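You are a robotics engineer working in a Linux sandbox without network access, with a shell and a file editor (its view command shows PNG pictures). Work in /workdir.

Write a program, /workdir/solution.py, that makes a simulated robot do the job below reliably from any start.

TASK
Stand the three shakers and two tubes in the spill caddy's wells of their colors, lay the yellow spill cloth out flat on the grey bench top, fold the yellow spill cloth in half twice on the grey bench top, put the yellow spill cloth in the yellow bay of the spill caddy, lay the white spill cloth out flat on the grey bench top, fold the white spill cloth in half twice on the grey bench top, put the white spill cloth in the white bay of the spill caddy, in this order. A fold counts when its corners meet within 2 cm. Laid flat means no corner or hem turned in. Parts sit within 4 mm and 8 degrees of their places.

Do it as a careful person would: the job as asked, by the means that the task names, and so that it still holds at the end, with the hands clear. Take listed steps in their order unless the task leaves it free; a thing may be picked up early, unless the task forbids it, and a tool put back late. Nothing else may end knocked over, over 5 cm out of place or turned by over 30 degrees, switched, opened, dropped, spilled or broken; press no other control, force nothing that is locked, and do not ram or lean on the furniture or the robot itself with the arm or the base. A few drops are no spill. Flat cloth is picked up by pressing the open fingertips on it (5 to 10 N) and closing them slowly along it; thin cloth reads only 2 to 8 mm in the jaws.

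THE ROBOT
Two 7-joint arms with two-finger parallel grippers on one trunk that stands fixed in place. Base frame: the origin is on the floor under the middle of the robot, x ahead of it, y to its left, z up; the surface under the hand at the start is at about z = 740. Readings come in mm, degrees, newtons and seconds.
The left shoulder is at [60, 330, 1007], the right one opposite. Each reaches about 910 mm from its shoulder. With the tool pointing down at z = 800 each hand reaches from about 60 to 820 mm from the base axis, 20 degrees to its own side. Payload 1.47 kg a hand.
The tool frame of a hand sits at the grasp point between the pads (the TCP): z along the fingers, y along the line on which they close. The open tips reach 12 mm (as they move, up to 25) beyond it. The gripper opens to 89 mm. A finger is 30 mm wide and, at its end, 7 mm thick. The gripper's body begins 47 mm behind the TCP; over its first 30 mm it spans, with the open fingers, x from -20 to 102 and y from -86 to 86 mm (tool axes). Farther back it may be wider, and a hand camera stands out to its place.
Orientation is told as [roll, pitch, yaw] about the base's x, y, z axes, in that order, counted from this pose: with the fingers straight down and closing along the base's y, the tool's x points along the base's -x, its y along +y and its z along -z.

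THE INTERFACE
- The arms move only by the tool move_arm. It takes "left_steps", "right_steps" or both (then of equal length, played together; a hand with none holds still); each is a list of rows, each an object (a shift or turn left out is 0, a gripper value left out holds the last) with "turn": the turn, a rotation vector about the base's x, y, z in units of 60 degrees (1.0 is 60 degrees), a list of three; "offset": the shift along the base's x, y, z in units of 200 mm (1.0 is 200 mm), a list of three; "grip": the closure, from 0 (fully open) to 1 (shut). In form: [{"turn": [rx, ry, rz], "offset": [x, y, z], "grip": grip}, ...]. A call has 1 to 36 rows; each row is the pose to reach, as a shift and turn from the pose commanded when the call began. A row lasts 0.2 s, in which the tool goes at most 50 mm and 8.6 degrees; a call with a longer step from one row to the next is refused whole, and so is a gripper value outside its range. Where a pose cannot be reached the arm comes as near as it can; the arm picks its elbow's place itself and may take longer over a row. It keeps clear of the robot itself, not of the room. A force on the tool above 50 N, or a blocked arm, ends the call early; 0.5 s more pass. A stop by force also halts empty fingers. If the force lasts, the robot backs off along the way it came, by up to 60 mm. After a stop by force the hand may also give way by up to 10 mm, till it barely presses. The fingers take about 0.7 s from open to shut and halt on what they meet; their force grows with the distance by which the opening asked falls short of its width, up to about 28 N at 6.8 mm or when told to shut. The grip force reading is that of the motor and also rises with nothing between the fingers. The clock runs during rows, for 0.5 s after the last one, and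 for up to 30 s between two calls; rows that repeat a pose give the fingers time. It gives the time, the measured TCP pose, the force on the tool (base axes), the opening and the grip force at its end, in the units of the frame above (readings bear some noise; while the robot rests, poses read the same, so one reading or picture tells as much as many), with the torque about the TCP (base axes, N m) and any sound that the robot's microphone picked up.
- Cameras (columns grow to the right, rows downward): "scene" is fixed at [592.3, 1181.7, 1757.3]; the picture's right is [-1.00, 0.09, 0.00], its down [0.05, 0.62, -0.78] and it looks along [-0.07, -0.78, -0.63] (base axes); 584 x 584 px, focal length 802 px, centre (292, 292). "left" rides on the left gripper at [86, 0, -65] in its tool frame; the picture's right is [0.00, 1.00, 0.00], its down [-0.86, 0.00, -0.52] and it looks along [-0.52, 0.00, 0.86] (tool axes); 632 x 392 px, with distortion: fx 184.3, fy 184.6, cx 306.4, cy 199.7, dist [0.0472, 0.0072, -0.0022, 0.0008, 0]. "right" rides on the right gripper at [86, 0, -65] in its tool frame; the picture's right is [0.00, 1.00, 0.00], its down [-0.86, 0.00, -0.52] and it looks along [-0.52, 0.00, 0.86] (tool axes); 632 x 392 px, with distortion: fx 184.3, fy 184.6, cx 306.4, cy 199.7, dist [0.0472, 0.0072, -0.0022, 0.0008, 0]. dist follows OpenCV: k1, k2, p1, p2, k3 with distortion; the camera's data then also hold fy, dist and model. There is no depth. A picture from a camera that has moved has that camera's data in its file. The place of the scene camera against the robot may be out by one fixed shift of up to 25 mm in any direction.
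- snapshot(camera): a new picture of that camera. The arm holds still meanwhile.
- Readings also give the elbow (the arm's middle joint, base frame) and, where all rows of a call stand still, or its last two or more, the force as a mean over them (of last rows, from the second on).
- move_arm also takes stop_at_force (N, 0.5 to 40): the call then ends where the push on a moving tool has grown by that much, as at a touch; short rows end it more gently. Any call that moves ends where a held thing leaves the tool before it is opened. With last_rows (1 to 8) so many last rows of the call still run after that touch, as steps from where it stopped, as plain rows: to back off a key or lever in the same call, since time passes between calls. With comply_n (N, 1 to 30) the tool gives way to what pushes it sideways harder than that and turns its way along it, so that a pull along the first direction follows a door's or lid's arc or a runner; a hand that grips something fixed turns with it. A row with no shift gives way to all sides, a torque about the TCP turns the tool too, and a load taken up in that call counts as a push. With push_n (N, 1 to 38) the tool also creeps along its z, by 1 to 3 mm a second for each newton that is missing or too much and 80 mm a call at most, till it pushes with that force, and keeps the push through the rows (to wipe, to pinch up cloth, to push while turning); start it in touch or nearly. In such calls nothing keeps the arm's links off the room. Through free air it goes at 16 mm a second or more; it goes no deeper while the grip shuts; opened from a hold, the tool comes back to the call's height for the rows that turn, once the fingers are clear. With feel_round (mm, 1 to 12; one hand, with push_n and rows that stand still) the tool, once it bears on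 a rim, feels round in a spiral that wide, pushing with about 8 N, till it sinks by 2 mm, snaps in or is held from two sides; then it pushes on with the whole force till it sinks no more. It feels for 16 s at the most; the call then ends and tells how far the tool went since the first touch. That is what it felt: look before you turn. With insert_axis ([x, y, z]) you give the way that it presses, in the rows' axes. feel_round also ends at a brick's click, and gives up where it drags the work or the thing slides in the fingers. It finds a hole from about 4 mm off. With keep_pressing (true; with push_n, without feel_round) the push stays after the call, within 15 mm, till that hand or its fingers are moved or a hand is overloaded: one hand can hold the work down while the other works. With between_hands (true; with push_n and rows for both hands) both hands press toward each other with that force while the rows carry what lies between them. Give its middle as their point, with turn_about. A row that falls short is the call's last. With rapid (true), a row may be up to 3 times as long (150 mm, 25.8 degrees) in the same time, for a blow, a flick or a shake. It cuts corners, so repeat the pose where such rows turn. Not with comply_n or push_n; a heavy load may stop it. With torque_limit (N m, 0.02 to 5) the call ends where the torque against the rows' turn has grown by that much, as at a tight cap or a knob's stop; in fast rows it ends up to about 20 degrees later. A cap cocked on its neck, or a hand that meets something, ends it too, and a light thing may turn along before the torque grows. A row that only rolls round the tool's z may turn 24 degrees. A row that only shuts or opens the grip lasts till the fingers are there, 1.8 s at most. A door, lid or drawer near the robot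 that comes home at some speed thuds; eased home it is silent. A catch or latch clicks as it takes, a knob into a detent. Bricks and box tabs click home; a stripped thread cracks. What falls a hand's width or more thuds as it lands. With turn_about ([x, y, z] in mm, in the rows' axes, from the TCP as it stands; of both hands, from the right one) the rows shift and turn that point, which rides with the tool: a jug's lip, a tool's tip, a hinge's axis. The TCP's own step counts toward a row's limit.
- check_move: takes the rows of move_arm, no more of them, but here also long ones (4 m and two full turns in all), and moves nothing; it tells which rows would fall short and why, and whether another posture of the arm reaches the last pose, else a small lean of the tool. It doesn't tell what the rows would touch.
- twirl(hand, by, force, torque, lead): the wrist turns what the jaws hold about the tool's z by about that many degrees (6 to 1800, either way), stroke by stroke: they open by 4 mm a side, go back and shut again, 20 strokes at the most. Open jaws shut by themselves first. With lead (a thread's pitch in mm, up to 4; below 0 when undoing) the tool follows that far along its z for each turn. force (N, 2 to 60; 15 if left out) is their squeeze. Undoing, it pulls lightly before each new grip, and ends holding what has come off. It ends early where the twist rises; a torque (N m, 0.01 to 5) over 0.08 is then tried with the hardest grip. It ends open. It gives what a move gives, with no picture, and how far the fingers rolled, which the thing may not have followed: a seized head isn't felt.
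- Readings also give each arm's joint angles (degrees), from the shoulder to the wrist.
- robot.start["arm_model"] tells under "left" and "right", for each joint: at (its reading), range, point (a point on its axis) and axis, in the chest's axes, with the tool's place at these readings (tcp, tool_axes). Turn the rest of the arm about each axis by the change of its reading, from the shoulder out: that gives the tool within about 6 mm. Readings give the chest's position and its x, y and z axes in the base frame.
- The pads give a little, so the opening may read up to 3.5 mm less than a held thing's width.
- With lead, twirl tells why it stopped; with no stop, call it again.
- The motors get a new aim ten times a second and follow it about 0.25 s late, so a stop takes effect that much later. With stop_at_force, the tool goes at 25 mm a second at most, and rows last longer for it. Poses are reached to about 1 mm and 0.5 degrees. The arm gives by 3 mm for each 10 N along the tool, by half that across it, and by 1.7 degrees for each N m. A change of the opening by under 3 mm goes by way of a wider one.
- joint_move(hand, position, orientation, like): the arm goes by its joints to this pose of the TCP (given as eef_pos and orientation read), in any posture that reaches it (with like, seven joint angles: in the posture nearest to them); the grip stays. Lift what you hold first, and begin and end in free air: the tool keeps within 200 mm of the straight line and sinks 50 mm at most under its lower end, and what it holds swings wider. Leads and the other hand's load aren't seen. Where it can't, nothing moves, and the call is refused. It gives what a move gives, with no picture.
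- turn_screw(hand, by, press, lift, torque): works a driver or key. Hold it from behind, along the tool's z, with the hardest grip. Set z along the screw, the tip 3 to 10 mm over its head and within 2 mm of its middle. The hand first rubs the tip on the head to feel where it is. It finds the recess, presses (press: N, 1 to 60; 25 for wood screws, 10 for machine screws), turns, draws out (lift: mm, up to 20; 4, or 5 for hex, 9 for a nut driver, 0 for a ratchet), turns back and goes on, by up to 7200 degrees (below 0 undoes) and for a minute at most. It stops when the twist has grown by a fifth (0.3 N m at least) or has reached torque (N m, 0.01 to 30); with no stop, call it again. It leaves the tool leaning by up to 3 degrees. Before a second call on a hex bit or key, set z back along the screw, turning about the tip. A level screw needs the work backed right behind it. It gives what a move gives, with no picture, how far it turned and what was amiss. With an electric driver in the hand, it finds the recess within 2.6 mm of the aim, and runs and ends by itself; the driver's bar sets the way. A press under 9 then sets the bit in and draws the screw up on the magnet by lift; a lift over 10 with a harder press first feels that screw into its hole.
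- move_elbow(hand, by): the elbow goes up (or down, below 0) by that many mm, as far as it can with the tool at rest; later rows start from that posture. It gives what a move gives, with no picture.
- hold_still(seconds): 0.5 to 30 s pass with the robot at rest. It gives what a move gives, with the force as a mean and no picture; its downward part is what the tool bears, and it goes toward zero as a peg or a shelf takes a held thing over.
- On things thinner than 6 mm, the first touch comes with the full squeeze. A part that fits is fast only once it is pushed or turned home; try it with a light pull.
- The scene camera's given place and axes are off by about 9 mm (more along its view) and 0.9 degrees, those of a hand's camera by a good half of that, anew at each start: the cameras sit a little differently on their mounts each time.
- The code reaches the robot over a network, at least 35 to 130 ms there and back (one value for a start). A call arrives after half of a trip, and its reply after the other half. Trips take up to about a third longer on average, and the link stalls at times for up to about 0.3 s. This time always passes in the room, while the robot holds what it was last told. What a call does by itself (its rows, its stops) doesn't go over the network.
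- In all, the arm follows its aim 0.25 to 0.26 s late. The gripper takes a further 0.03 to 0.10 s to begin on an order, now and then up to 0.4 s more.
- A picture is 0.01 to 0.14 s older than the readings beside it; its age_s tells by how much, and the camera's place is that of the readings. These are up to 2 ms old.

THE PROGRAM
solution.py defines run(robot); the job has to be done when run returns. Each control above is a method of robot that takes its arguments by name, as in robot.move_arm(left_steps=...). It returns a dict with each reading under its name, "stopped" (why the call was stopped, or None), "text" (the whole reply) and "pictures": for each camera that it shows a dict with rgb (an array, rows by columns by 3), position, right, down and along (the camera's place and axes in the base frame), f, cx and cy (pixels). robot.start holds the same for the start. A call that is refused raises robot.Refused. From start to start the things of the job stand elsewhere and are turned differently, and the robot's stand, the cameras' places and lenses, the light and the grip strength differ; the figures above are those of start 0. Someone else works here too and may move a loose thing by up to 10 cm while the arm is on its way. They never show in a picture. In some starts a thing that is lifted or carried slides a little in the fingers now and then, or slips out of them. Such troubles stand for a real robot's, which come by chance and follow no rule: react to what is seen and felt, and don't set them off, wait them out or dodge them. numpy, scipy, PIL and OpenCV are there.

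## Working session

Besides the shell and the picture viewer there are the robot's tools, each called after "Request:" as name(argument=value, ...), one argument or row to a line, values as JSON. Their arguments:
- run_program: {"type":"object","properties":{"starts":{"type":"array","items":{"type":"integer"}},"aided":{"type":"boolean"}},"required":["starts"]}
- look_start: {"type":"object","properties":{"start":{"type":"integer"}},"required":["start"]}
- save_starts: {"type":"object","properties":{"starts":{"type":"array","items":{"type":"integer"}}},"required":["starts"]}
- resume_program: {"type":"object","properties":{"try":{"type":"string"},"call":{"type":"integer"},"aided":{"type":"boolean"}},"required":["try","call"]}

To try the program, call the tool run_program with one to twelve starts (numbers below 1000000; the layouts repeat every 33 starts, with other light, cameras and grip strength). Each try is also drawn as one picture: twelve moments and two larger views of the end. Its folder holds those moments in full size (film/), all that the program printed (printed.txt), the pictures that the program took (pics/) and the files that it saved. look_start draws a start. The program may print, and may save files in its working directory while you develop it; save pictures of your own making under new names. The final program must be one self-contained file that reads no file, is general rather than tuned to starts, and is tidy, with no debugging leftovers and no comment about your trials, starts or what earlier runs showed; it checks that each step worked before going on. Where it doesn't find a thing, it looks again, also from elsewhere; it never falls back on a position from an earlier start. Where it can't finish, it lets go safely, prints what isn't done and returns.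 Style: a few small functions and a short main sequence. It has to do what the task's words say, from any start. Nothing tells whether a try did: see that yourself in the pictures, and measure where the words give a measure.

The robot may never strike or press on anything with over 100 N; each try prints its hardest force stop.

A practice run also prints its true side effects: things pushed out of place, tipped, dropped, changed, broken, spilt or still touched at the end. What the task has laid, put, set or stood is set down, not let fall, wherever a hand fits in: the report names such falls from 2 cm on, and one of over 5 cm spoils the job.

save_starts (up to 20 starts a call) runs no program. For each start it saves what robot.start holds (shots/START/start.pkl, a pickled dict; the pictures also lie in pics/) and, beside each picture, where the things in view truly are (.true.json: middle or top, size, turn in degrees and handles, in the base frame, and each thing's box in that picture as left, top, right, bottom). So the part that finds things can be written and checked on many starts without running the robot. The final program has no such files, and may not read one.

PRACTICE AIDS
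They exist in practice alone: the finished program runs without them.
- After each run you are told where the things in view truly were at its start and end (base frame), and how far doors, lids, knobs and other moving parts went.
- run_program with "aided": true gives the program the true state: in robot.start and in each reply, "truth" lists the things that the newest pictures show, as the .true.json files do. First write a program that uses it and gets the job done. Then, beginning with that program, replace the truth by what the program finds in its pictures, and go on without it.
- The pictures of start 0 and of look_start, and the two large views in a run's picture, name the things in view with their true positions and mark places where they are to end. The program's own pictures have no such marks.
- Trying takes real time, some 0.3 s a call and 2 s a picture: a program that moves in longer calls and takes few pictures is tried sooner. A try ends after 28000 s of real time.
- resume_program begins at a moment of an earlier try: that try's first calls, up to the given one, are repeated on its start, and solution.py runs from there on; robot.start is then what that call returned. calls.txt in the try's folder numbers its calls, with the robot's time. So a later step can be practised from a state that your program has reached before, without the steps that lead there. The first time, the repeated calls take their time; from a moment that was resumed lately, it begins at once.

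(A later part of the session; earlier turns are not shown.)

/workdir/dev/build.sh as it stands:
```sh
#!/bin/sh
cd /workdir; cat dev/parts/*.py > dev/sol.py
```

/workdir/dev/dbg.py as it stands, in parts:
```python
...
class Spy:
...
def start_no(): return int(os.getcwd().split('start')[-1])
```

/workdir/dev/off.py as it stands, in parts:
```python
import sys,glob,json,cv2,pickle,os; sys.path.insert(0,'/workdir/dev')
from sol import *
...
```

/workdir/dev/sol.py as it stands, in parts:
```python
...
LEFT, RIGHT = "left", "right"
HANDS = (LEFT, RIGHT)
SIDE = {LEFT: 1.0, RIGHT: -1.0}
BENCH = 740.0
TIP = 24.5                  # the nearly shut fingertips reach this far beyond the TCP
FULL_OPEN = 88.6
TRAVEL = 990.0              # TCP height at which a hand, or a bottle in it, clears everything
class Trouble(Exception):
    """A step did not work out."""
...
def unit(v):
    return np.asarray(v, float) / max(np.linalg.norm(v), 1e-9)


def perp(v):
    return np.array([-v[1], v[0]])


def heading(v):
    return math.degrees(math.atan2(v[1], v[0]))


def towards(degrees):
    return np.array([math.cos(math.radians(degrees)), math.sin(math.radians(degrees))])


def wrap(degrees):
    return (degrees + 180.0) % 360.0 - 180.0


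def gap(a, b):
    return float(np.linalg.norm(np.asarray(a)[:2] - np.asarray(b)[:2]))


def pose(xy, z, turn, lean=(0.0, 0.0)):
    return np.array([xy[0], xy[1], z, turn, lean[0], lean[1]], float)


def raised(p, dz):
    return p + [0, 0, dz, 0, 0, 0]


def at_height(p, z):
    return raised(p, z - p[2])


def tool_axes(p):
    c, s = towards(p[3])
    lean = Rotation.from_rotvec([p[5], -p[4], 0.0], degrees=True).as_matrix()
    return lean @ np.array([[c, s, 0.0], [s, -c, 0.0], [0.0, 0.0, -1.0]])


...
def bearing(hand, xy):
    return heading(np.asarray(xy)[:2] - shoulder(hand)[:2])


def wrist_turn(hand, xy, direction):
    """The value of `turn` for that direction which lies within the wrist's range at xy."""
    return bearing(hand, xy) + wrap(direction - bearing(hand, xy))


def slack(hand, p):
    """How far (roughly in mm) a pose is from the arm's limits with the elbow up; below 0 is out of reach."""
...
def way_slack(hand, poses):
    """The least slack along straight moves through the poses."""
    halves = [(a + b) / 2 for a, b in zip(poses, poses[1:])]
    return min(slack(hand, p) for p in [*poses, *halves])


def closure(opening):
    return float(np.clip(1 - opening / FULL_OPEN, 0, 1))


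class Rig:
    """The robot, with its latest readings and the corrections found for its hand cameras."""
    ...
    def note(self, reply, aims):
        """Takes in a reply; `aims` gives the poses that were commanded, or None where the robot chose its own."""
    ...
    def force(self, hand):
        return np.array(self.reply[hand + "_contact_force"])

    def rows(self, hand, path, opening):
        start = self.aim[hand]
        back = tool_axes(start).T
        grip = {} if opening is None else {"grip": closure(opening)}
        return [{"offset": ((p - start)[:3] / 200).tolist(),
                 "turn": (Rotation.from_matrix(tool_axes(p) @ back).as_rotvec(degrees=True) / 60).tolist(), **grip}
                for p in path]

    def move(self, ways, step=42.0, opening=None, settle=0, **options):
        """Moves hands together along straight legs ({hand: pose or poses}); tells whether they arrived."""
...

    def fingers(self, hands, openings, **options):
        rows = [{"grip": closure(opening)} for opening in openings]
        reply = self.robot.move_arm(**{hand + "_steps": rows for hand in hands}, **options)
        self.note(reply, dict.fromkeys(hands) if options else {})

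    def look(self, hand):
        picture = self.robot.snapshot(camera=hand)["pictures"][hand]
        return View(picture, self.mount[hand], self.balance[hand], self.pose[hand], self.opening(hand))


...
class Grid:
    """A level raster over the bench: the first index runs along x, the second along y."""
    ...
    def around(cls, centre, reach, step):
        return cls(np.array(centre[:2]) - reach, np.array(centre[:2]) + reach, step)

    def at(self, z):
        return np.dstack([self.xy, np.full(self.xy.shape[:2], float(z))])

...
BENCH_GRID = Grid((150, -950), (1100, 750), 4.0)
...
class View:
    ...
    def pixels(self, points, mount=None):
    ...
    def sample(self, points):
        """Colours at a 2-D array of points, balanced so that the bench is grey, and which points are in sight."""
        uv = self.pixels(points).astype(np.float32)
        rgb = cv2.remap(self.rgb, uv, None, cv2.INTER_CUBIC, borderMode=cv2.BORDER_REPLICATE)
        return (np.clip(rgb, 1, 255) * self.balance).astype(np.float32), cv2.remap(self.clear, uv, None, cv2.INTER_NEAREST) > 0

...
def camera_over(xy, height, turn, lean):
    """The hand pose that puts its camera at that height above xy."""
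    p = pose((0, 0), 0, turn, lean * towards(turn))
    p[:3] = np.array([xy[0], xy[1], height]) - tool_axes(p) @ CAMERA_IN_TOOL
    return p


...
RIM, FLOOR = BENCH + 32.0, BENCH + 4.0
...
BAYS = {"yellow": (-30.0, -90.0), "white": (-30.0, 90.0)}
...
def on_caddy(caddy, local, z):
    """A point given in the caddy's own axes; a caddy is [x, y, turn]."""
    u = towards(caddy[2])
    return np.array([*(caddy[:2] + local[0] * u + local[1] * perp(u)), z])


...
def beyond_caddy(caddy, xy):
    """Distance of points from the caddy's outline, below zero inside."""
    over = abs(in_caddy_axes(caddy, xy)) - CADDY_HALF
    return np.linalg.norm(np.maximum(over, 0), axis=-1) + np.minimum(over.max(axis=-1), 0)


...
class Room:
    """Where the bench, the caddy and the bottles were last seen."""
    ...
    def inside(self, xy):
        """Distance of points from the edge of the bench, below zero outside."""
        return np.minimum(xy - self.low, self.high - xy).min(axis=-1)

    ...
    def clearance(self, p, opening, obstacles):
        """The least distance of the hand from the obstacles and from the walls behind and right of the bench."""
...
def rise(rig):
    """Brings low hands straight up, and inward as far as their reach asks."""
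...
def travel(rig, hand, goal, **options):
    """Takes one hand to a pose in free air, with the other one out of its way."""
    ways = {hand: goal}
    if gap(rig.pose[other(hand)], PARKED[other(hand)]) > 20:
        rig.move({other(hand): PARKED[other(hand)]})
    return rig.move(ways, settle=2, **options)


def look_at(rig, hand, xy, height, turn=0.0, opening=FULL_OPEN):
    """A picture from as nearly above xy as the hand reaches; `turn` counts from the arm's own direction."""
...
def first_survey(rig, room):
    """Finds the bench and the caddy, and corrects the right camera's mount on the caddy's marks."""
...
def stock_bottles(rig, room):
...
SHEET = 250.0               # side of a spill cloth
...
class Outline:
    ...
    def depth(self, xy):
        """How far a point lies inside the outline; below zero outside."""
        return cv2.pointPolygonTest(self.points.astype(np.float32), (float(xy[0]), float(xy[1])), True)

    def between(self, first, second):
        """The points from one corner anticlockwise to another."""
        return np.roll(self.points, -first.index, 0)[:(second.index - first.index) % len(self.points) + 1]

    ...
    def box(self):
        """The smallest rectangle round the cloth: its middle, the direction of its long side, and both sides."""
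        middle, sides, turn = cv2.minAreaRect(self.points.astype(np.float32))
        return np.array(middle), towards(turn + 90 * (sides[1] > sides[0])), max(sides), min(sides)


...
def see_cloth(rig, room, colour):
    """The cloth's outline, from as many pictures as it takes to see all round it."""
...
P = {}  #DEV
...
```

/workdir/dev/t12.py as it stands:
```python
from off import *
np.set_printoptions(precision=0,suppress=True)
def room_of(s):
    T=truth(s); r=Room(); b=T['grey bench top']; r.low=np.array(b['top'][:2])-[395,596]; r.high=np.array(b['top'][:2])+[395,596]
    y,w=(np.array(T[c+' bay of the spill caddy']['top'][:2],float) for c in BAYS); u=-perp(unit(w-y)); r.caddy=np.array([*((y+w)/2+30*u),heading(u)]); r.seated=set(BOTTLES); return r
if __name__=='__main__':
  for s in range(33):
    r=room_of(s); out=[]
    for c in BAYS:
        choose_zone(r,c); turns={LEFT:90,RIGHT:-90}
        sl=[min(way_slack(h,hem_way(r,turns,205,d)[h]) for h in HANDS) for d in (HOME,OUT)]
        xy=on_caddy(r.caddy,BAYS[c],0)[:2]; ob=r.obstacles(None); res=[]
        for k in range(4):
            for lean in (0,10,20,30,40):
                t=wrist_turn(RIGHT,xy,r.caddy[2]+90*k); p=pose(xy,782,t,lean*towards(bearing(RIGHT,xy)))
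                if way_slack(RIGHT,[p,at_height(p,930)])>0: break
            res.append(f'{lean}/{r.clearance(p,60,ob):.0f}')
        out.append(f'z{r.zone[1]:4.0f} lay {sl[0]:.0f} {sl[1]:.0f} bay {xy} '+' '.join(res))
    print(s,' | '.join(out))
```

```bash
cd /workdir; cat dev/parts/50_bottles.py; cat dev/t13.py dev/mont.py
```

```text
# ---------------------------------------------------------------- bottles

GRIP_DEPTH = 15.0           # the TCP sits this far under the top of a cap
HOVER = 886.0               # TCP height with the fingertips just above the tallest bottle
CARRY = 950.0
LEANS = (0, 15, 28, 40, 48, 56, 63)


def jaws_for(colour):
    return 2 * BOTTLES[colour][0] + 26


def best_stance(room, hand, colour, xy, foot, lean):
    """The best pose with that lean for holding a bottle that stands at xy, or None."""
    obstacles, found = room.obstacles(without=colour), []
    for swing in range(-150, 151, 15):
        turn = bearing(hand, xy) + swing
        p = pose(xy, foot + BOTTLES[colour][1] - GRIP_DEPTH, turn, lean * towards(turn))
        reach = min(slack(hand, p), slack(hand, at_height(p, CARRY)))
        free = room.clearance(p, jaws_for(colour), obstacles) if reach > 3 else 0
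        if free > 5:
            found.append((min(free, 25) + 0.3 * min(reach, 40) - 0.03 * abs(swing), swing, p))
    return max(found)[2] if found else None


def carry_way(start, end):
    """Poses at carrying height between two stances, along which a held bottle stays upright."""
    lean = np.linalg.norm(end[4:])
    return [pose(p, CARRY, p[3], lean * towards(p[3])) for p in np.linspace(start, end, 7)]


def free_spots(room, colour):
    """Bare places for putting a bottle down, those best reached by both hands first."""
    xy = BENCH_GRID.xy[::8, ::8]
    free = (ndimage.distance_transform_edt(room.bare)[::8, ::8] * BENCH_GRID.step > 45) & (beyond_caddy(room.caddy, xy) > 70)
    for name, place in room.bottles.items():
        if place is not None and name != colour and name not in room.seated:
            free &= np.linalg.norm(xy - place, axis=-1) > 120
    return sorted(xy[free], key=lambda spot: gap(spot, (500, -20)))[:6]


def plan_transfer(room, colour, direct):
    """(hand, pick pose, put pose) for a bottle: to its well if `direct`, else to a handier spot; or None."""
    start = room.bottles[colour]
    goals = [room.well(colour)] if direct else [spot for spot in free_spots(room, colour) if gap(spot, start) > 60]
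    for lean in LEANS:
        for hand in [RIGHT] if direct else [RIGHT, LEFT]:
            pick = best_stance(room, hand, colour, start, BENCH, lean)
            for goal in goals if pick is not None else []:
                put = best_stance(room, hand, colour, goal, FLOOR if direct else BENCH, lean)
                if put is not None and way_slack(hand, carry_way(pick, put)) > 0:
                    return hand, pick, put
        if direct and lean >= 40:
            break
    return None


def holds_bottle(rig, hand, colour):
    return abs(rig.opening(hand) - 2 * BOTTLES[colour][0] + 1) < 5


def let_go(rig, hand, opening):
    rig.fingers([hand], [opening])
    rig.move({hand: at_height(rig.aim[hand], max(CARRY, rig.aim[hand][2]))}, step=25)


def grasp_bottle(rig, hand, colour):
    """Shuts the fingers and lifts; tells whether the bottle came along."""
    rig.fingers([hand], [2 * BOTTLES[colour][0] + 6, 0])
    if holds_bottle(rig, hand, colour):
        rig.move({hand: at_height(rig.aim[hand], CARRY)}, step=25)
    else:
        let_go(rig, hand, jaws_for(colour))
    return holds_bottle(rig, hand, colour)


def pick_bottle(rig, room, hand, colour, pick):
    """Lifts a standing bottle; returns how far its axis lies to the camera side of the TCP, or None."""
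    travel(rig, hand, [at_height(pick, CARRY), at_height(pick, HOVER)], opening=FULL_OPEN)
    room.bottles[colour] = seen = measure_cap(rig.look(hand), colour, BENCH + BOTTLES[colour][1], pick)
    print("seen", colour, seen, pick[3:])  #DEV
    if seen is None:
        room.misses.append((colour, pick))
    if seen is None or gap(seen, pick) > 12:
        return None
    pick = pose(seen, *pick[2:4], pick[4:])
    rig.move({hand: at_height(pick, HOVER - 8)}, opening=jaws_for(colour), settle=2)
    room.bottles[colour] = None
    if not rig.move({hand: pick}, step=12, stop_at_force=5):
        return let_go(rig, hand, jaws_for(colour))
    offset = (seen - rig.pose[hand][:2]) @ towards(pick[3])
    if grasp_bottle(rig, hand, colour):
        return offset
    return room.misses.append((colour, pick))


def lower_bottle(rig, hand, put):
    """Lowers the held bottle till it bears on something; tells whether that is about as low as `put`."""
    rig.move({hand: raised(put, -8)}, step=12, stop_at_force=4)
    return rig.pose[hand][2] < put[2] + 16


def over_well(rig, room, colour, put):
    """Carries the held bottle over its well, wherever the caddy now is; returns the stance there, or None."""
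    lean = np.linalg.norm(put[4:])
    for _ in range(3):
        if put is None or not rig.move({RIGHT: carry_way(rig.aim[RIGHT], put)}, settle=2):
            return None
        if not caddy_in_place(room, rig.look(RIGHT)):
            find_caddy(rig, room, opening=None)
            if gap(put, room.well(colour)) < 12:
                rig.move({RIGHT: at_height(put, CARRY)}, settle=2)
        if gap(put, room.well(colour)) < 12:
            return put if holds_bottle(rig, RIGHT, colour) else None
        put = best_stance(room, RIGHT, colour, room.well(colour), FLOOR, lean)
    return None


def insert_bottle(rig, put):
    """Lowers the held bottle into the well under it, feeling for the hole if it lands on the rim."""
    on_rim = raised(put, RIM - FLOOR)
    rig.move({RIGHT: at_height(put, CARRY - 8)})
    for _ in range(3):
        if lower_bottle(rig, RIGHT, put):
            return True
        if rig.pose[RIGHT][2] > on_rim[2] + 14:
            return False
        touched = rig.pose[RIGHT][2]
        rig.move({RIGHT: at_height(put, touched + 4)})
    if lower_bottle(rig, RIGHT, put):
        return True
    rig.fingers([RIGHT], [0, 0], push_n=6, feel_round=5, insert_axis=[0, 0, -1])
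    return rig.pose[RIGHT][2] < put[2] + 16


def put_down(rig, room, hand, colour, way):
    rig.move({hand: way[:-1]}, settle=1)
    if holds_bottle(rig, hand, colour):
        lower_bottle(rig, hand, way[-1])
    let_go(rig, hand, jaws_for(colour))
    room.misses.clear()


def free_stance(room, hand, colour, lean):
    stances = (best_stance(room, hand, colour, spot, BENCH, lean) for spot in free_spots(room, colour))
    stance = next((p for p in stances if p is not None), None)
    if stance is None:
        raise Trouble(f"there is no free spot for the {colour} bottle")
    return stance


def set_aside(rig, room, hand, colour, put):
    put_down(rig, room, hand, colour, carry_way(rig.aim[hand], put) + [put])
    room.bottles[colour] = put[:2]


def is_seated(room, view, colour):
    cap = Grid.around(room.well(colour), 60, 2.0)
    inside = np.linalg.norm(cap.xy - room.well(colour), axis=-1) < BOTTLES[colour][0] - 4
    return coloured(view.sample(cap.at(FLOOR + BOTTLES[colour][1]))[0], colour)[inside].mean() > 0.75


def transfer(rig, room, colour, direct, plan):
    hand, pick, put = plan
    lean = np.linalg.norm(put[4:])
    offset = pick_bottle(rig, room, hand, colour, pick)
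    if offset is None:
        return
    if not direct:
        return set_aside(rig, room, hand, colour, put)
    put = over_well(rig, room, colour, put)
    print("well", colour, room.well(colour), offset, room.caddy)  #DEV
    if put is not None and insert_bottle(rig, pose(room.well(colour) - offset * towards(put[3]), *put[2:4], put[4:])):
        let_go(rig, hand, jaws_for(colour))
        view = rig.look(hand)
        caddy_in_place(room, view)
        if is_seated(room, view, colour):
            room.seated.add(colour)
    elif holds_bottle(rig, hand, colour):
        rig.move({hand: at_height(rig.aim[hand], CARRY)}, step=25)
        set_aside(rig, room, hand, colour, free_stance(room, hand, colour, lean))


def fallen_grips(room, colour, lying):
    """Ways to take a fallen bottle, as (hand, pose): slanted to stand it up, or else from straight above."""
    axis, obstacles = towards(lying[2]), room.obstacles(without=colour)
    for hand in (RIGHT, LEFT):
        near_cap = lying[:2] + (BOTTLES[colour][1] / 2 - 18) * axis
        p = pose(near_cap, BENCH + 31, wrist_turn(hand, near_cap, lying[2]), -30 * axis)
        if way_slack(hand, [p, at_height(p, CARRY)]) > 3 and room.clearance(p, jaws_for(colour), obstacles) > 6:
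            yield hand, p
    upright = [(hand, pose(lying, BENCH + 27, wrist_turn(hand, lying, lying[2] + flip))) for hand in HANDS for flip in (0, 180)]
    upright = [(hand, p) for hand, p in upright if way_slack(hand, [p, at_height(p, CARRY)]) > 0]
    yield from sorted(upright, key=lambda grip: -room.clearance(raised(grip[1], 34), jaws_for(colour), obstacles))


def raise_fallen(rig, room, colour):
    """Stands a fallen bottle on a free spot, or first lays it there if the slanted hand cannot get at it."""
    rough, room.bottles[colour] = room.bottles[colour], None
    views = [look_at(rig, RIGHT if rough[1] < 150 else LEFT, rough[:2] + shift, 1030) for shift in ((0, 45), (-30, -45))]
    standing, fit = spot_cap(views, colour, BENCH + BOTTLES[colour][1], Grid.around(rough, 160, 2.0))
    if fit > 0.55:
        room.bottles[colour] = standing
        return
    lying, fit = spot_fallen(views, colour, Grid.around(rough, 160, 2.0))
    hand, pick = next(fallen_grips(room, colour, lying), (None, None))
    print("fallen", colour, lying, fit, hand, pick)  #DEV
    if fit < 0.55 or hand is None:
        return room.misses.append((colour, rough))
    slanted = pick[4:].any()
    put = free_stance(room, hand, colour, 60 if slanted else 0)
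    if not slanted:
        put = pose(put, BENCH + 30, wrist_turn(hand, put, bearing(hand, put) - 50 * SIDE[hand] + pick[3] - lying[2]))
    travel(rig, hand, [at_height(pick, CARRY), at_height(pick, HOVER)], opening=jaws_for(colour))
    if not rig.move({hand: pick}, step=12, stop_at_force=5):
        rig.move({hand: raised(rig.aim[hand], 3)})
    if grasp_bottle(rig, hand, colour):
        put_down(rig, room, hand, colour, [pose(put, CARRY, put[3]), at_height(put, CARRY), put])


def next_transfer(room):
    """The handiest bottle to move next, as (colour, direct, plan), or None."""
    waiting = [colour for colour in BOTTLES.keys() - room.seated if room.bottles[colour] is not None]
    waiting.sort(key=lambda colour: gap(room.bottles[colour], shoulder(RIGHT)))
    for direct in (True, False):
        plans = [(colour, direct, plan) for colour in waiting for plan in [plan_transfer(room, colour, direct)] if plan]
        if plans:
            return min(plans, key=lambda choice: np.linalg.norm(choice[2][1][4:]))
    return None


def stock_bottles(rig, room):
    for _ in range(30):
        waiting = [colour for colour in BOTTLES if colour not in room.seated]
        if not waiting:
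            return
        if any(room.bottles[colour] is None for colour in waiting):
            survey(rig, room)
        fallen = [colour for colour in waiting if room.bottles[colour] is not None and len(room.bottles[colour]) == 3]
        choice = None if fallen else next_transfer(room)
        print("transfer", choice and choice[:2], {c: room.bottles[c] for c in waiting}, choice and choice[2])  #DEV
        if fallen:
            raise_fallen(rig, room, fallen[0])
        elif choice is not None:
            transfer(rig, room, *choice)
        else:
            room.bottles[waiting[0]] = None
    raise Trouble("not in their wells: " + ", ".join(waiting))


from off import *
from t12 import room_of
import time
np.set_printoptions(precision=0,suppress=True,linewidth=200)
ims=[]
for s in (4,10,9,26,13,5,16,0):
  r=room_of(s); choose_zone(r,'yellow'); L=[l for l in open(f'/workdir/runs/013_start{s}/log.txt') if l.startswith('SEE')]
  for k in range(0,5):
    f=glob.glob(f'/workdir/runs/013_start{s}/o_{k:02d}*')[0]; im=cv2.imread(f); c=np.array([float(x) for x in L[k].split('[')[1].split(']')[0].split()])
    g=Grid.around(c,210,1.25); m=biggest_blob(ndimage.binary_fill_holes(ndimage.binary_closing(yellowness(im[::-1,::-1,::-1].astype('f4')+1)>.45,iterations=3)))
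    o=Outline(m,g); t0=time.time(); plan=find_hem(r,o); px=lambda p: tuple(int(v) for v in ((g.xy[-1,-1]-p)/1.25)[::-1])
    if plan:
        for h,p in plan[0].items():
            for d in (-25,25): q=p[:2]+d*perp(towards(p[3])); cv2.line(im,px(q-15*towards(p[3])),px(q+15*towards(p[3])),(255,0,0) if h==LEFT else (0,0,255),3)
        cv2.putText(im,'HOME' if plan[2][0]<0 else 'OUT',(5,20),0,.7,(0,255,0),2)
    ims.append(im[...,::-1])
show(ims,10,.42)
import sys, numpy as np, cv2
def mont(ims, cols, scale=1.0):
    ims=[cv2.resize(i,None,fx=scale,fy=scale,interpolation=cv2.INTER_AREA if scale<1 else cv2.INTER_CUBIC) if scale!=1 else i for i in ims]
    h=max(i.shape[0] for i in ims); w=max(i.shape[1] for i in ims)
    rows=(len(ims)+cols-1)//cols
    out=np.zeros((rows*h,cols*w,3),np.uint8)
    for k,i in enumerate(ims):
        if i.ndim==2: i=cv2.cvtColor(i,cv2.COLOR_GRAY2BGR)
        out[k//cols*h:k//cols*h+i.shape[0],k%cols*w:k%cols*w+i.shape[1]]=i
    return out
if __name__=='__main__':
    out,cols,scale=sys.argv[1],int(sys.argv[2]),float(sys.argv[3])
    ims=[]
    for f in sys.argv[4:]:
        i=cv2.imread(f); cv2.putText(i,f[-28:],(4,16),0,0.5,(0,0,255),1); ims.append(i)
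    cv2.imwrite(out,mont(ims,cols,scale))
```

```bash
cd /workdir; cp dev/parts/70_cloth.py dev/70_cloth_run014.py.txt
python3 - <<'E'
import re
p='/workdir/dev/parts/10_core.py'; s=open(p).read()
old=s[s.index("    def fingers(self"):s.index("    def look(self")]
new='''    def fingers(self, hands, openings, still=(0.0, 0.0), **options):
        """Takes the jaws through those openings; the hands shift so that the finger on the `still` side stays put."""
        steps, aims = {}, {}
        for hand in hands:
            shifts = [(max(self.opening(hand), 10) - max(ahead, 10)) / 2 * np.array(still) for ahead in [*openings[1:], openings[-1]]]
            steps[hand + "_steps"] = [{"offset": [*(shift / 200).tolist(), 0.0], "grip": closure(opening)}
                                      for shift, opening in zip(shifts, openings)]
            aims[hand] = None if options else self.aim[hand] + [*shifts[-1], 0, 0, 0, 0]
        self.note(self.robot.move_arm(**steps, **options), aims if options or any(still) else {})

'''
s=s.replace(old,new); open(p,'w').write(s)
E
cat > dev/parts/70_cloth.py <<'E'
# ---------------------------------------------------------------- handling a cloth

LAYER = 2.2                 # thickness of one layer of cloth
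PINCH = 50.0                # opening from which a pleat is pinched up
ABOVE = 880.0
OUT, HOME = np.array([1.0, 0.0]), np.array([-1.0, 0.0])


def tips_at(xy, height, turn, lean=(0.0, 0.0)):
    """The hand pose that has the middle between its fingertips at that height over the bench."""
    p = pose(xy, BENCH + 1 + height, turn, lean)
    p[:3] -= TIP * tool_axes(p)[:, 2]
    return p


def choose_zone(room, colour):
    """The middle of the free lane on the bench in which that cloth is laid out and folded."""
    xy = BENCH_GRID.xy[BENCH_GRID.xy[..., 0] < 680]
    right = max([room.low[1], *xy[beyond_caddy(room.caddy, xy) < 8][:, 1]])
    left = room.high[1] - (160 if colour == "yellow" else 20)
    y = (left + right) / 2 if left - right < 440 else np.clip(20, right + 220, left - 220)
    room.zone = np.array([room.low[0] + 200, y])


def holding(rig, hands):
    return all(rig.opening(hand) > 1.2 for hand in hands)


def release(rig, hands, opening=PINCH, still=(0.0, 0.0)):
    """Opens the fingers and draws them back along the tool, then up."""
    thickness = max(10, *(rig.opening(hand) for hand in hands))
    rig.fingers(hands, [0, *np.linspace(thickness, opening, 6)[1:], opening] if any(still) else [opening], still)
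    clear = {hand: rig.aim[hand] - [*(45 * tool_axes(rig.aim[hand])[:, 2]), 0, 0, 0] for hand in hands}
    rig.move({hand: [p, pose(p, max(ABOVE + 40, p[2]), p[3])] for hand, p in clear.items()}, step=25)


def hover(rig, grips, width=PINCH):
    if len(grips) == 1:
        (hand, p), = grips.items()
        travel(rig, hand, [at_height(p, TRAVEL - 30), at_height(p, ABOVE)], opening=width)
    else:
        rig.move({hand: [at_height(p, TRAVEL - 30), at_height(p, ABOVE)] for hand, p in grips.items()}, opening=width, settle=1)


def pinch(rig, grips, width=PINCH, force=7, still=(0.0, 0.0)):
    """Pinches up a pleat under each hovering hand; a hand that comes up empty tries again, wider and harder."""
    empty = dict(grips)
    for jaws, push in ((width, force), (width + 14, force + 3)):
        rig.move({hand: raised(p, 22) for hand, p in empty.items()}, step=25, settle=1, opening=jaws)
        rig.move(empty, step=6, stop_at_force=5)
        if any(still): rig.fingers(list(empty), [jaws] * 4, push_n=push); print("split", [rig.reply[h + "_moment"] for h in empty])  #DEV
        closing = np.linspace(jaws, 0, 9)[1:] if any(still) else [jaws / 2, 0]
        rig.fingers(list(empty), [jaws, jaws, jaws, *closing, 0], still, push_n=push)
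        print("PINCH", jaws, push, [rig.opening(hand) for hand in grips])  #DEV
        empty = {hand: p for hand, p in grips.items() if not holding(rig, [hand])}
        if not empty:
            return True
        rig.move({hand: raised(rig.aim[hand], 24) for hand in empty})
    release(rig, list(grips))
    return False


def trail(end, direction, profile):
    """Poses that come to `end` in that direction; the profile gives how far back and how much higher each is."""
    return [end + [*(-back * direction), up, 0, 0, 0] for back, up in profile]


def laying_way(end, direction, hang, run):
    """Poses that brush cloth hanging that far below the fingers over the bench, and trail it to `end`."""
    return trail(end, direction, [(run, hang + 22), (run - 15, hang - 12), (hang + 10, hang - 28), (30, 16), (0, 0)])


def easiest_grip(room, spots):
    """The handiest way to pinch at one of the (rating, spot, turn) given, as (hand, pose); or None."""
    options, obstacles = [], room.obstacles(None)
    for (rating, spot, turn), hand, flip, lean in itertools.product(spots, HANDS, (0, 180), (0, 15, 30)):
        p = tips_at(spot, LAYER + lean / 5, wrist_turn(hand, spot, turn + flip), lean * towards(bearing(hand, spot)))
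        home = pose(room.zone, 900, p[3])
        reach = way_slack(hand, [p, at_height(p, TRAVEL - 30), home])
        if reach > 3 and room.inside(spot) > 30 and room.clearance(p, PINCH, obstacles) > 5:
            options.append((rating + lean / 20 - min(reach, 60) / 200, hand, p))
    return min(options, key=lambda option: option[0])[1:] if options else None


def slide_in(rig, room, outline):
    """Draws the cloth over the bench to the middle of the lane, by the rim that faces it."""
    way = room.zone + [20, 0] - outline.centre
    rim = next(d for d in range(0, 400, 2) if outline.depth(outline.centre + d * unit(way)) < 0)
    grip = easiest_grip(room, [(back / 30, outline.centre + (rim - back) * unit(way), heading(way) + 90) for back in (32, 60)])
    if grip is None:
        raise Trouble("the cloth is out of reach")
    hand, p = grip
    hover(rig, {hand: p})
    if pinch(rig, {hand: p}):
        end = tips_at(p[:2] + way, 8, p[3])
        rig.move({hand: [raised(p, 10), raised(end, 4), end]}, step=30)
        release(rig, [hand], still=-unit(way))


def drag_out(rig, room, outline):
    """Lifts the cloth by its best corner till it hangs free, and draws it out along the lane."""
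    spots = []
    for corner in outline.corners:
        inward = unit(corner.back + corner.ahead)
        spot = corner.place + inward * np.clip(27 / math.tan(math.radians(min(corner.angle, 120) / 2)) + 9, 32, 55)
        spots.append((doubt(corner) + room.chance.random() / 2, spot, heading(inward)))
    if P.get("fallback") == "middle":
        spots = []
        for corner in outline.corners:
            for side, turning in ((corner.ahead, 1), (corner.back, -1)):
                near = outline.points[(corner.index + turning * 105) % len(outline.points)]
                spot = near + 30 * turning * perp(side)
                if outline.depth(spot) > 24:
                    spots.append((doubt(corner) + room.chance.random() / 2 + abs((near - corner.place) @ perp(side)) / 15, spot, heading(side)))
    grip = easiest_grip(room, spots or [(0, outline.centre, 0)])
    if grip is None:
        raise Trouble("no corner of the cloth is within reach")
    hand, p = grip
    hover(rig, {hand: p})
    if not pinch(rig, {hand: p}):
        return
    x, y = room.low[0] + 85, room.zone[1]
    turn = wrist_turn(hand, room.zone, 90 * SIDE[hand])
    if P.get("fallback") == "middle":
        inward = perp(towards(p[3])) * np.sign(perp(towards(p[3])) @ (outline.centre - p[:2]))
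        turn = wrist_turn(hand, room.zone, p[3] - heading(inward))
    lift = [at_height(p, 860), at_height(p, 950), pose((x + 290, y), 1090, turn, (20, 0))]
    if rig.move({hand: lift}, step=35, settle=3):
        rig.move({hand: [pose((x + 300, y), 1070, turn, (20, 0)), pose((x + 40, y), 810, turn), tips_at((x, y), 8, turn)]}, step=28)
    release(rig, [hand])


def doubt(corner):
    """Near zero for what looks like a free corner of the cloth; pointed tips mostly hide one."""
    return min(corner.flaw, 1.4 if corner.angle < 75 else 2.2)


def end_grip(outline, corner, side, chord, turning):
    """The spot nearest to a corner where both fingers, closing across the rim, stand on cloth; and the rim's way."""
    rim = side if side @ chord > 0.8 and corner.flaw < 1.5 else chord
    inward = turning * perp(rim)
    for along, deep in sorted(itertools.product(range(20, 84, 5), range(29, 60, 5)), key=lambda step: step[0] + 1.5 * step[1]):
        spot = corner.place + along * rim + deep * inward
        if all(outline.depth(spot + u * rim + v * inward) > 0 for u in (-8, 8) for v in (-25, 27)):
            return spot, heading(-rim)
    return None


def hem_way(room, turns, width, direction):
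    """The ways of both hands that lay a hanging sheet down along the lane."""
    end = room.low[0] + (105 if direction[0] < 0 else 365)
    ways = {hand: laying_way(tips_at((end, room.zone[1] + SIDE[hand] * width / 2), P.get("layh", 7), turns[hand]), direction, 216, 290)
            for hand in HANDS}
    for way in ways.values():
        way[0][4] = way[1][4] = 8.0 * (direction[0] < 0)
    return ways


def edge_grips(room, outline, first, second):
    """Poses for both hands on the rim between two corners, their turns and the direction for laying it; or None.

    The sheet is laid toward the strip of cloth outside the grips, which would otherwise end up turned over.
    """
    chord = unit(second.place - first.place)
    ends = [end_grip(outline, first, first.ahead, chord, 1), end_grip(outline, second, second.back, -chord, -1)]
    if None in ends:
        return None
    width, obstacles = gap(ends[0][0], ends[1][0]), room.obstacles(None)
    for flips in ((0, 0), (180, 0), (0, 180)):
        splay = np.clip((135 + sum(flips) / 3.6 - width) / 3, 0, 20)
        for order, direction in sorted(((ends, HOME), (ends[::-1], OUT)), key=lambda way: way[0][1][0][1] - way[0][0][0][1] + 30 * way[1][0]):
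            line = unit(order[0][0] - order[1][0])
            swing = wrap(90 - heading(line))
            grips, turns = {}, {}
            for hand, (spot, outward), flip in zip(HANDS, order, flips):
                grips[hand] = tips_at(spot, LAYER + splay / 5, wrist_turn(hand, spot, outward + flip), -splay * SIDE[hand] * line)
                turns[hand] = grips[hand][3] + swing + wrap(90 * SIDE[hand] + flip - grips[hand][3] - swing)
            ways = hem_way(room, turns, max(width, 170), direction)
            if abs(swing) < 120 and splay < 20 and all(
                    way_slack(hand, [grips[hand], at_height(grips[hand], TRAVEL - 30), *ways[hand]]) > 0
                    and room.clearance(grips[hand], PINCH, obstacles) > 5 for hand in HANDS):
                return grips, turns, direction
    return None


def find_hem(room, outline):
    """A plan for lifting the cloth by the two corners that most likely end one hem, or None."""
    rated = []
    for first, second in itertools.permutations(outline.corners, 2):
        length = gap(first.place, second.place)
        outside = (first.place - outline.between(first, second)) @ perp(unit(second.place - first.place))
        if 150 < length < 285 and outside.max() < 45:
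            odd = doubt(first) + doubt(second) + abs(length - SHEET + 5) / 35 + (outside.max() - outside.min()) / 25
            rated.append((odd + room.chance.random() / 2, first, second))
    plans = (edge_grips(room, outline, first, second) for _, first, second in sorted(rated, key=lambda pair: pair[0]))
    return next((plan for plan in plans if plan is not None), None)


def lay_out(rig, room, grips, turns, direction):
    """Lifts the cloth by one hem with both hands, draws the hem taut and lays the sheet down."""
    hover(rig, grips)
    if not pinch(rig, grips, force=P.get("layforce", 7)):
        return
    start = hem_way(room, turns, gap(*grips.values()), direction)
    for hand, way in start.items():
        way[0][5] = -SIDE[hand] * np.linalg.norm(grips[hand][4:])
    if rig.move({hand: [at_height(grips[hand], 900), start[hand][0]] for hand in HANDS}, step=30, settle=3):
        rig.move({hand: way[0] for hand, way in hem_way(room, turns, SHEET - 20, direction).items()}, step=2.5, stop_at_force=1.5)
        width = gap(*rig.aim.values()) - P.get("ease", 12)
        print("taut", gap(*grips.values()), width, rig.force(LEFT), rig.force(RIGHT), direction, grips)  #DEV
        rig.move(hem_way(room, turns, width, direction), step=25)
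    release(rig, HANDS, still=-direction)


def is_flat(outline):
    _, _, length, width = outline.box()
    square = len(outline.corners) == 4 and all(corner.flaw < 0.9 for corner in outline.corners)
    return square and width > SHEET - 10 and outline.area > 0.95 * length * width


def flatten(rig, room, colour):
    """Lays the cloth out by its hems till it is flat; where that does not help, draws it out by one corner."""
    areas = []
    for _ in range(P.get("tries", 9)):
        outline = see_cloth(rig, room, colour)
        if is_flat(outline):
            return outline
        areas.append(outline.area)
        stuck = len(areas) > 3 and areas[-1] < min(1.08 * max(areas[-4:-1]), 0.75 * SHEET ** 2)
        plan = None if stuck else find_hem(room, outline)
        if gap(outline.centre, room.zone) > 160:
            P["tag"] = "slide"  #DEV
            slide_in(rig, room, outline)
        elif plan is None:
            P["tag"] = "drag"  #DEV
            drag_out(rig, room, outline)
            areas.clear()
        else:
            P["tag"] = "lay"  #DEV
            lay_out(rig, room, *plan)
        room.cloths[colour] = room.zone + [30, 0]
    raise Trouble(f"the {colour} cloth does not lie flat")


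def first_fold(rig, room, outline):
    """Pinches a ridge along the sheet's middle line, lifts it till both halves hang, and trails them down."""
    corners = np.array([corner.place for corner in outline.corners])
    middles = (corners + np.roll(corners, 1, 0)) / 2
    line = max(middles - np.roll(middles, 2, 0), key=lambda v: v[1])
    reach = np.linalg.norm(line) / 2 - 34
    grips, ways = {}, {}
    for hand in HANDS:
        spot = corners.mean(0) + SIDE[hand] * reach * unit(line) - P.get("off1", 0) * perp(unit(line))
        grips[hand] = tips_at(spot, LAYER, wrist_turn(hand, spot, heading(SIDE[hand] * line)))
        end = tips_at((room.low[0] + 120, room.zone[1] + SIDE[hand] * reach), 13, 90 * SIDE[hand])
        ways[hand] = laying_way(end, HOME, 92, 230)
    hover(rig, grips)
    if pinch(rig, grips):
        if rig.move({hand: [raised(p, 125), raised(ways[hand][0], 12)] for hand, p in grips.items()}, step=20, settle=2):
            rig.move(ways, step=20)
        release(rig, HANDS, 36)


def rim_grip(hand, rim, out, span, layers, flip=0):
    """The pose with one finger `span` inside a rim of that many layers, and the other on the bench just outside it."""
    spot = rim + (7 - span) / 2 * out
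    tilt = math.degrees(math.atan(layers * LAYER / (span + 14)))
    return tips_at(spot, layers * LAYER / 2, wrist_turn(hand, spot, heading(out) + 90 + flip), -tilt * out)


def bay_middle(room, colour):
    return on_caddy(room.caddy, BAYS[colour], FLOOR)[:2]
E
cat > dev/devx.py <<'E'
from sol import *
import glob
def save(im,tag): cv2.imwrite(f's_{len(glob.glob("s_*.png")):02d}_{tag}.png',im)
def own(rig,hand,tag):
    v=rig.look(hand); u,w=v.pixels(rig.pose[hand][:3]+tool_axes(rig.pose[hand])[:,2]*40).astype(int)
    im=np.pad(v.rgb,((150,150),(150,150),(0,0)))[w-110+150:w+60+150,u-130+150:u+130+150,::-1].astype('u1').copy(); cv2.putText(im,tag,(2,12),0,.45,(0,0,255),1); save(im,'own'+tag)
def best_turn(hand,xy,d): return max((wrist_turn(hand,xy,d+f) for f in (0,180)),key=lambda t:min(slack(hand,pose(xy,800,t)),40)-abs(t-rig_turn[0])/50)
rig_turn=[0]
def probe(rig,xy,turn):
    rig_turn[0]=rig.aim[RIGHT][3]; p=pose(xy,792,best_turn(RIGHT,xy,turn))
    if gap(p,rig.aim[RIGHT])>20: rig.move({RIGHT:[at_height(rig.aim[RIGHT],max(830,rig.aim[RIGHT][2])),at_height(p,830),p]},opening=0,settle=2)
    else: rig.move({RIGHT:[at_height(rig.aim[RIGHT],792),p]},settle=1)
    rig.move({RIGHT:at_height(p,760)},step=3,stop_at_force=2); z,f=rig.pose[RIGHT][2],rig.force(RIGHT)[2]
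    rig.fingers([RIGHT],[0,0,0],push_n=4); z2,f2=rig.pose[RIGHT][2],rig.force(RIGHT)[2]
    return z2-TIP-BENCH,f'{z-TIP-BENCH:.1f}@{f:.0f}/{z2-TIP-BENCH:.1f}@{f2:.0f}'
def close_look(rig,c,diag,tag,text=''):
    rig_turn[0]=rig.aim[RIGHT][3]; xy=c+diag*50; p=camera_over(xy,890,best_turn(RIGHT,xy,heading(diag)+90),14)
    rig.move({RIGHT:[at_height(rig.aim[RIGHT],max(830,rig.aim[RIGHT][2])),at_height(p,max(p[2],835)),p]},opening=FULL_OPEN,settle=2); v=rig.look(RIGHT)
    im=np.clip(v.sample(Grid.around(c-diag*55,85,.6).at(746))[0],0,255).astype('u1')[::-1,::-1,::-1].copy()
    cv2.putText(im,tag+' '+text,(2,12),0,.45,(0,0,255),1); save(im,'close'+tag)
def check(rig,o,u,v,tag,layers=4):
    """u,v: directions of the two open sides"""
    diag=unit(u+v); c=o.points[np.argmax(o.points@diag)]; out=[]; b=o.box(); ext=lambda d:np.ptp(o.points@d)
    for d in (9,16,26):
        h,t=probe(rig,c+diag*(7-d),heading(diag)+90); out.append(f'{d}:{t}')
        if h>layers*2.2-.3: break
    print('RES',tag,f'len {ext(u):.1f} wid {ext(v):.1f} side {o.area**.5:.1f}',*out); close_look(rig,c,diag,tag,f'{ext(u):.0f}x{ext(v):.0f} d{d} h{h:.1f}'); rise(rig)
    return h>layers*2.2-.3 and ext(u)<150 and ext(v)<150
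def frame(o,u,v):
    a=o.box()[1]; ax=(a,-a,perp(a),-perp(a)); return max(ax,key=lambda w:w@u),max(ax,key=lambda w:w@v)
def handy(hand,rim,out,span,layers): return max((rim_grip(hand,rim,out,span,layers,f) for f in (0,180)),key=lambda p:min(slack(hand,p),60)-abs(p[3]-bearing(hand,p))/20)
def fold_a(rig,room,o,span=45,lean=0,h=20,sweep=45,over=0,apex=68):
    m,a,L,W=o.box(); out=-a*np.sign(a[1]); g=handy(LEFT,m+out*L/2,out,span,2); hover(rig,{LEFT:g},span+7)
    if not pinch(rig,{LEFT:g},span+7,7,-out): return
    own(rig,LEFT,'pinched'); r0=L/2-span+5; r1=-(L/2-span+over-5)
    way=[tips_at(m+out*r,z,g[3],out*lean*k) for r,z,k in ((r0-5,28,0),(r0*.55,apex*.85,.2),(0,apex,.5),(r1*.6,apex*.8,.8),(r1,h,1))]
    rig.move({LEFT:way},step=14,settle=2); own(rig,LEFT,'end')
    rig.fingers([LEFT],[0,18,26,34,42,42],out*math.cos(math.radians(lean))); own(rig,LEFT,'open')
    if sweep: rig.move({LEFT:rig.aim[LEFT]+[*(-out*sweep),0,0,0,0]},step=12,settle=1); own(rig,LEFT,'swept')
    release(rig,[LEFT],42); return -out,OUT
def fold_b(rig,room,o,span=45,back=58,h=16):
    m,a,L,W=o.box(); out=a*np.sign(a[1]); g=handy(LEFT,m+out*L/2,out,span,2); hover(rig,{LEFT:g},span+7)
    if not pinch(rig,{LEFT:g},span+7,7,-out): return
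    way=[tips_at(m+out*r,z,g[3]) for r,z in ((88,40),(100,150),(105,228))]; rig.move({LEFT:way},step=22,settle=4); own(rig,LEFT,'hang')
    way=[tips_at(m+out*r,z,g[3]) for r,z in ((95,195),(25,165),(-25,110))]; rig.move({LEFT:way},step=16,settle=2); own(rig,LEFT,'half')
    way=[tips_at(m+out*r,z,g[3]) for r,z in ((-22,85),(10,55),(back-10,25),(back,h))]; rig.move({LEFT:way},step=14,settle=1); own(rig,LEFT,'end')
    release(rig,[LEFT],span+5,-out); return out,OUT
def fold_c(rig,room,o,off=16):
    m,a,L,W=o.box(); a=a*np.sign(a[1]); g=tips_at(m-off*a,2*LAYER,wrist_turn(RIGHT,m,heading(-perp(a)))); hover(rig,{RIGHT:g})
    if not pinch(rig,{RIGHT:g}): return
    way=laying_way(tips_at((room.low[0]+130,room.zone[1]),22,90),HOME,108,230)
    if rig.move({RIGHT:[raised(g,140),raised(way[0],12)]},step=20,settle=2): rig.move({RIGHT:way},step=20)
    release(rig,[RIGHT],36); return OUT,perp(OUT)
def shift_pack(rig,room,o,out,span=45,aside=(0,0),force=7,goal=None,direction=None):
    m=o.box()[0]; half=((o.points-m)@out).max(); g=handy(RIGHT,m+out*half+aside,out,span,4); hover(rig,{RIGHT:g},span+7)
    if not pinch(rig,{RIGHT:g},span+7,force,-out): return
    hang=2*half-span; r1=half-span+8; prof=[(r1+62,hang+12),(r1+62,hang-16),(r1+35,hang-26),(22,24),(0,0)]
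    rig.move({RIGHT:[tips_at(m+out*(r1-10)+aside,45,g[3]),tips_at(m+out*(r1-45)+aside,hang+30,g[3])]},step=14,settle=3); own(rig,RIGHT,'hang')
    if goal is None: way=trail(tips_at(room.zone+out*r1+aside,14,g[3]),out,prof)
    else:
        obst=room.obstacles(None); ways=[]
        for k in range(4):
            d=towards(room.caddy[2]+90*k); turn=wrist_turn(RIGHT,goal,g[3]+heading(d)-heading(out)); w=trail(tips_at(goal+d*r1+perp(d)*(perp(out)@aside),18,turn),d,prof)
            ways.append((min(way_slack(RIGHT,[at_height(w[0],960),*w]),*[room.clearance(p,20,obst) for p in w],room.clearance(raised(w[-1],0)+[*(d*18),0,0,0,0],span+5,obst)),k,d,w))
        sc,k,out,way=max(ways); print('bay',[round(w[0]) for w in ways]); rig.move({RIGHT:[at_height(rig.aim[RIGHT],965),at_height(way[0],965)]},step=30,settle=2)
    rig.move({RIGHT:way},step=14); release(rig,[RIGHT],span+5,-out); return True
def apart(rig,robot):
    for name,line,turns,sp in (('y-out',(0,1),(90,-90),0),('y-same',(0,1),(90,90),0),('y-out15',(0,1),(90,-90),15),('y-same15',(0,1),(90,90),15),('x-same',(1,0),(0,0),0),('x-same15',(1,0),(0,0),15),('d-out',(.707,.707),(45,-135+25),0),('d-same',(.707,.707),(45,45),0)):
        line=np.array(line,float); ws=[260,*range(220,40,-10)]
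        steps={h+'_steps':rig.rows(h,[pose(np.array([430,0])+SIDE[h]*line*w/2,900,t,-sp*SIDE[h]*line) for w in ws],50) for h,t in zip(HANDS,turns)}
        try: print('APART',name,ws[:3],robot.check_move(**steps)['text'][:900])
        except Exception as e: print('APART',name,e)
E
cat > solution.py <<'E'
import sys; sys.path.insert(0,'/workdir/dev')
from sol import *
from dbg import *
from devx import *
FOLDS=[(fold_a,dict()),(fold_b,dict()),(fold_a,dict(lean=40,h=28,sweep=0)),(fold_c,dict()),(fold_a,dict(lean=25,h=22,sweep=40)),(fold_a,dict(span=32,lean=25,h=20,sweep=30))]
MOVES=['end','crease','hem','loop']
def run(robot):
    np.set_printoptions(precision=1,suppress=True,linewidth=250)
    s=Spy(robot); rig=Rig(s); room=Room(); n=start_no(); P.update(fallback=['corner','middle'][n%2],layforce=[7,7,4][n%3],off1=[0,0,3,-3][n%4]); print(P)
    try:
        if n==112: apart(rig,robot)
        first_survey(rig,room)
        print('bench',room.low,room.high,'caddy',room.caddy,'mount',rig.mount[RIGHT])
        stock_bottles(rig,room); print('BOTTLES DONE')
        for ci,colour in enumerate(BAYS):
          try:
            choose_zone(room,colour); print('zone',room.zone); P['tag']='first'
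            o=flatten(rig,room,colour); print('FLAT')
            first_fold(rig,room,o); P['tag']='fold1'; room.cloths[colour]=np.array([room.low[0]+175,room.zone[1]]); o=see_cloth(rig,room,colour)
            u,v=frame(o,OUT,perp(OUT)); c=o.points[np.argmax(o.points@(u+v))]; close_look(rig,c,unit(u+v),'fold1'); rise(rig)
            f,kw=FOLDS[(n+3*ci+ci*(n//6))%6]; print('FOLD',f.__name__,kw); uv=f(rig,room,o,**kw); P['tag']=f.__name__
            if uv is None: break
            o=see_cloth(rig,room,colour); u,v=frame(o,*uv); good=check(rig,o,u,v,f.__name__+str(list(kw.values())).replace(' ',''))
            ms=MOVES[(n//2+ci)%4:]+MOVES[:(n//2+ci)%4]
            for m in ms[:2]:
                out={'end':u,'crease':-v,'hem':v,'loop':-u}[m]; print('MOVE',m)
                if max(o.box()[2:])>175: break
                shift_pack(rig,room,o,out,span=55 if m=='loop' else 45); P['tag']=m; room.cloths[colour]=room.zone
                o=see_cloth(rig,room,colour); u,v=frame(o,u,v); good=check(rig,o,u,v,m)
            if ci==0:
                shift_pack(rig,room,o,u,goal=bay_middle(room,colour))
                w=look_at(rig,RIGHT,bay_middle(room,colour),1000,0); save(np.clip(w.sample(Grid.around(bay_middle(room,colour),110,.78).at(752))[0],0,255).astype('u1')[::-1,::-1,::-1],'bay')
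          except Trouble: print(traceback.format_exc()); break
        print('DONE')
    except Exception: print(traceback.format_exc())
E
sh dev/build.sh; cat dev/off.py | head -40; cat dev/t12.py | head -30
```

```text
import sys,glob,json,cv2,pickle,os; sys.path.insert(0,'/workdir/dev')
from sol import *
from mont import mont
class Cams:
    def __init__(s): s.mount={h:np.zeros(6) for h in HANDS}; s.balance={h:np.ones(3) for h in HANDS}
def load(path,cams=None,opening=88.6):
    p=json.load(open(path[:-4]+'.json')); p={k:(np.array(v) if isinstance(v,list) else v) for k,v in p.items()}
    p['rgb']=cv2.imread(path)[...,::-1].copy(); h=path[:-4].split('_')[-1]; cams=cams or Cams()
    A=np.stack([p['right'],p['down'],p['along']],1)@np.array([[0,-.8558,-.5172],[1,0,0],[0,-.5172,.8558]]).T
    lean=unit(A[:2,2])*math.degrees(math.acos(np.clip(-A[2,2],-1,1))); t=-heading(tool_axes(pose((0,0),0,0,lean)).T@A[:,0])
    v=View(p,cams.mount[h],cams.balance[h],np.array([*(p['position']-A@CAMERA_IN_TOOL),t,*lean]),opening); v.hand=h; v.path=path; return v
def views(run,cams=None,hand='[lr]'):
    cams=cams or Cams()
    return [load(f,cams) for f in sorted(glob.glob(f'/workdir/runs/{run}/pics/*_{hand}*t.png'))]
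def truth(s):
    T={}
    for c in ('scene','left','right'):
        for t in json.load(open(f'/workdir/shots/{s%33}/pics/000_{c}.true.json'))['things']: T[t['name']]=t
    return T
def show(ims,cols,scale=1,name='a'): cv2.imwrite(f'/workdir/dev/view/{name}.png',mont([np.ascontiguousarray(i[...,::-1]) if i.ndim==3 else i for i in ims],cols,scale))
from off import *
np.set_printoptions(precision=0,suppress=True)
def room_of(s):
    T=truth(s); r=Room(); b=T['grey bench top']; r.low=np.array(b['top'][:2])-[395,596]; r.high=np.array(b['top'][:2])+[395,596]
    y,w=(np.array(T[c+' bay of the spill caddy']['top'][:2],float) for c in BAYS); u=-perp(unit(w-y)); r.caddy=np.array([*((y+w)/2+30*u),heading(u)]); r.seated=set(BOTTLES); return r
if __name__=='__main__':
  for s in range(33):
    r=room_of(s); out=[]
    for c in BAYS:
        choose_zone(r,c); turns={LEFT:90,RIGHT:-90}
        sl=[min(way_slack(h,hem_way(r,turns,205,d)[h]) for h in HANDS) for d in (HOME,OUT)]
        xy=on_caddy(r.caddy,BAYS[c],0)[:2]; ob=r.obstacles(None); res=[]
        for k in range(4):
            for lean in (0,10,20,30,40):
                t=wrist_turn(RIGHT,xy,r.caddy[2]+90*k); p=pose(xy,782,t,lean*towards(bearing(RIGHT,xy)))
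                if way_slack(RIGHT,[p,at_height(p,930)])>0: break
            res.append(f'{lean}/{r.clearance(p,60,ob):.0f}')
        out.append(f'z{r.zone[1]:4.0f} lay {sl[0]:.0f} {sl[1]:.0f} bay {xy} '+' '.join(res))
    print(s,' | '.join(out))
```

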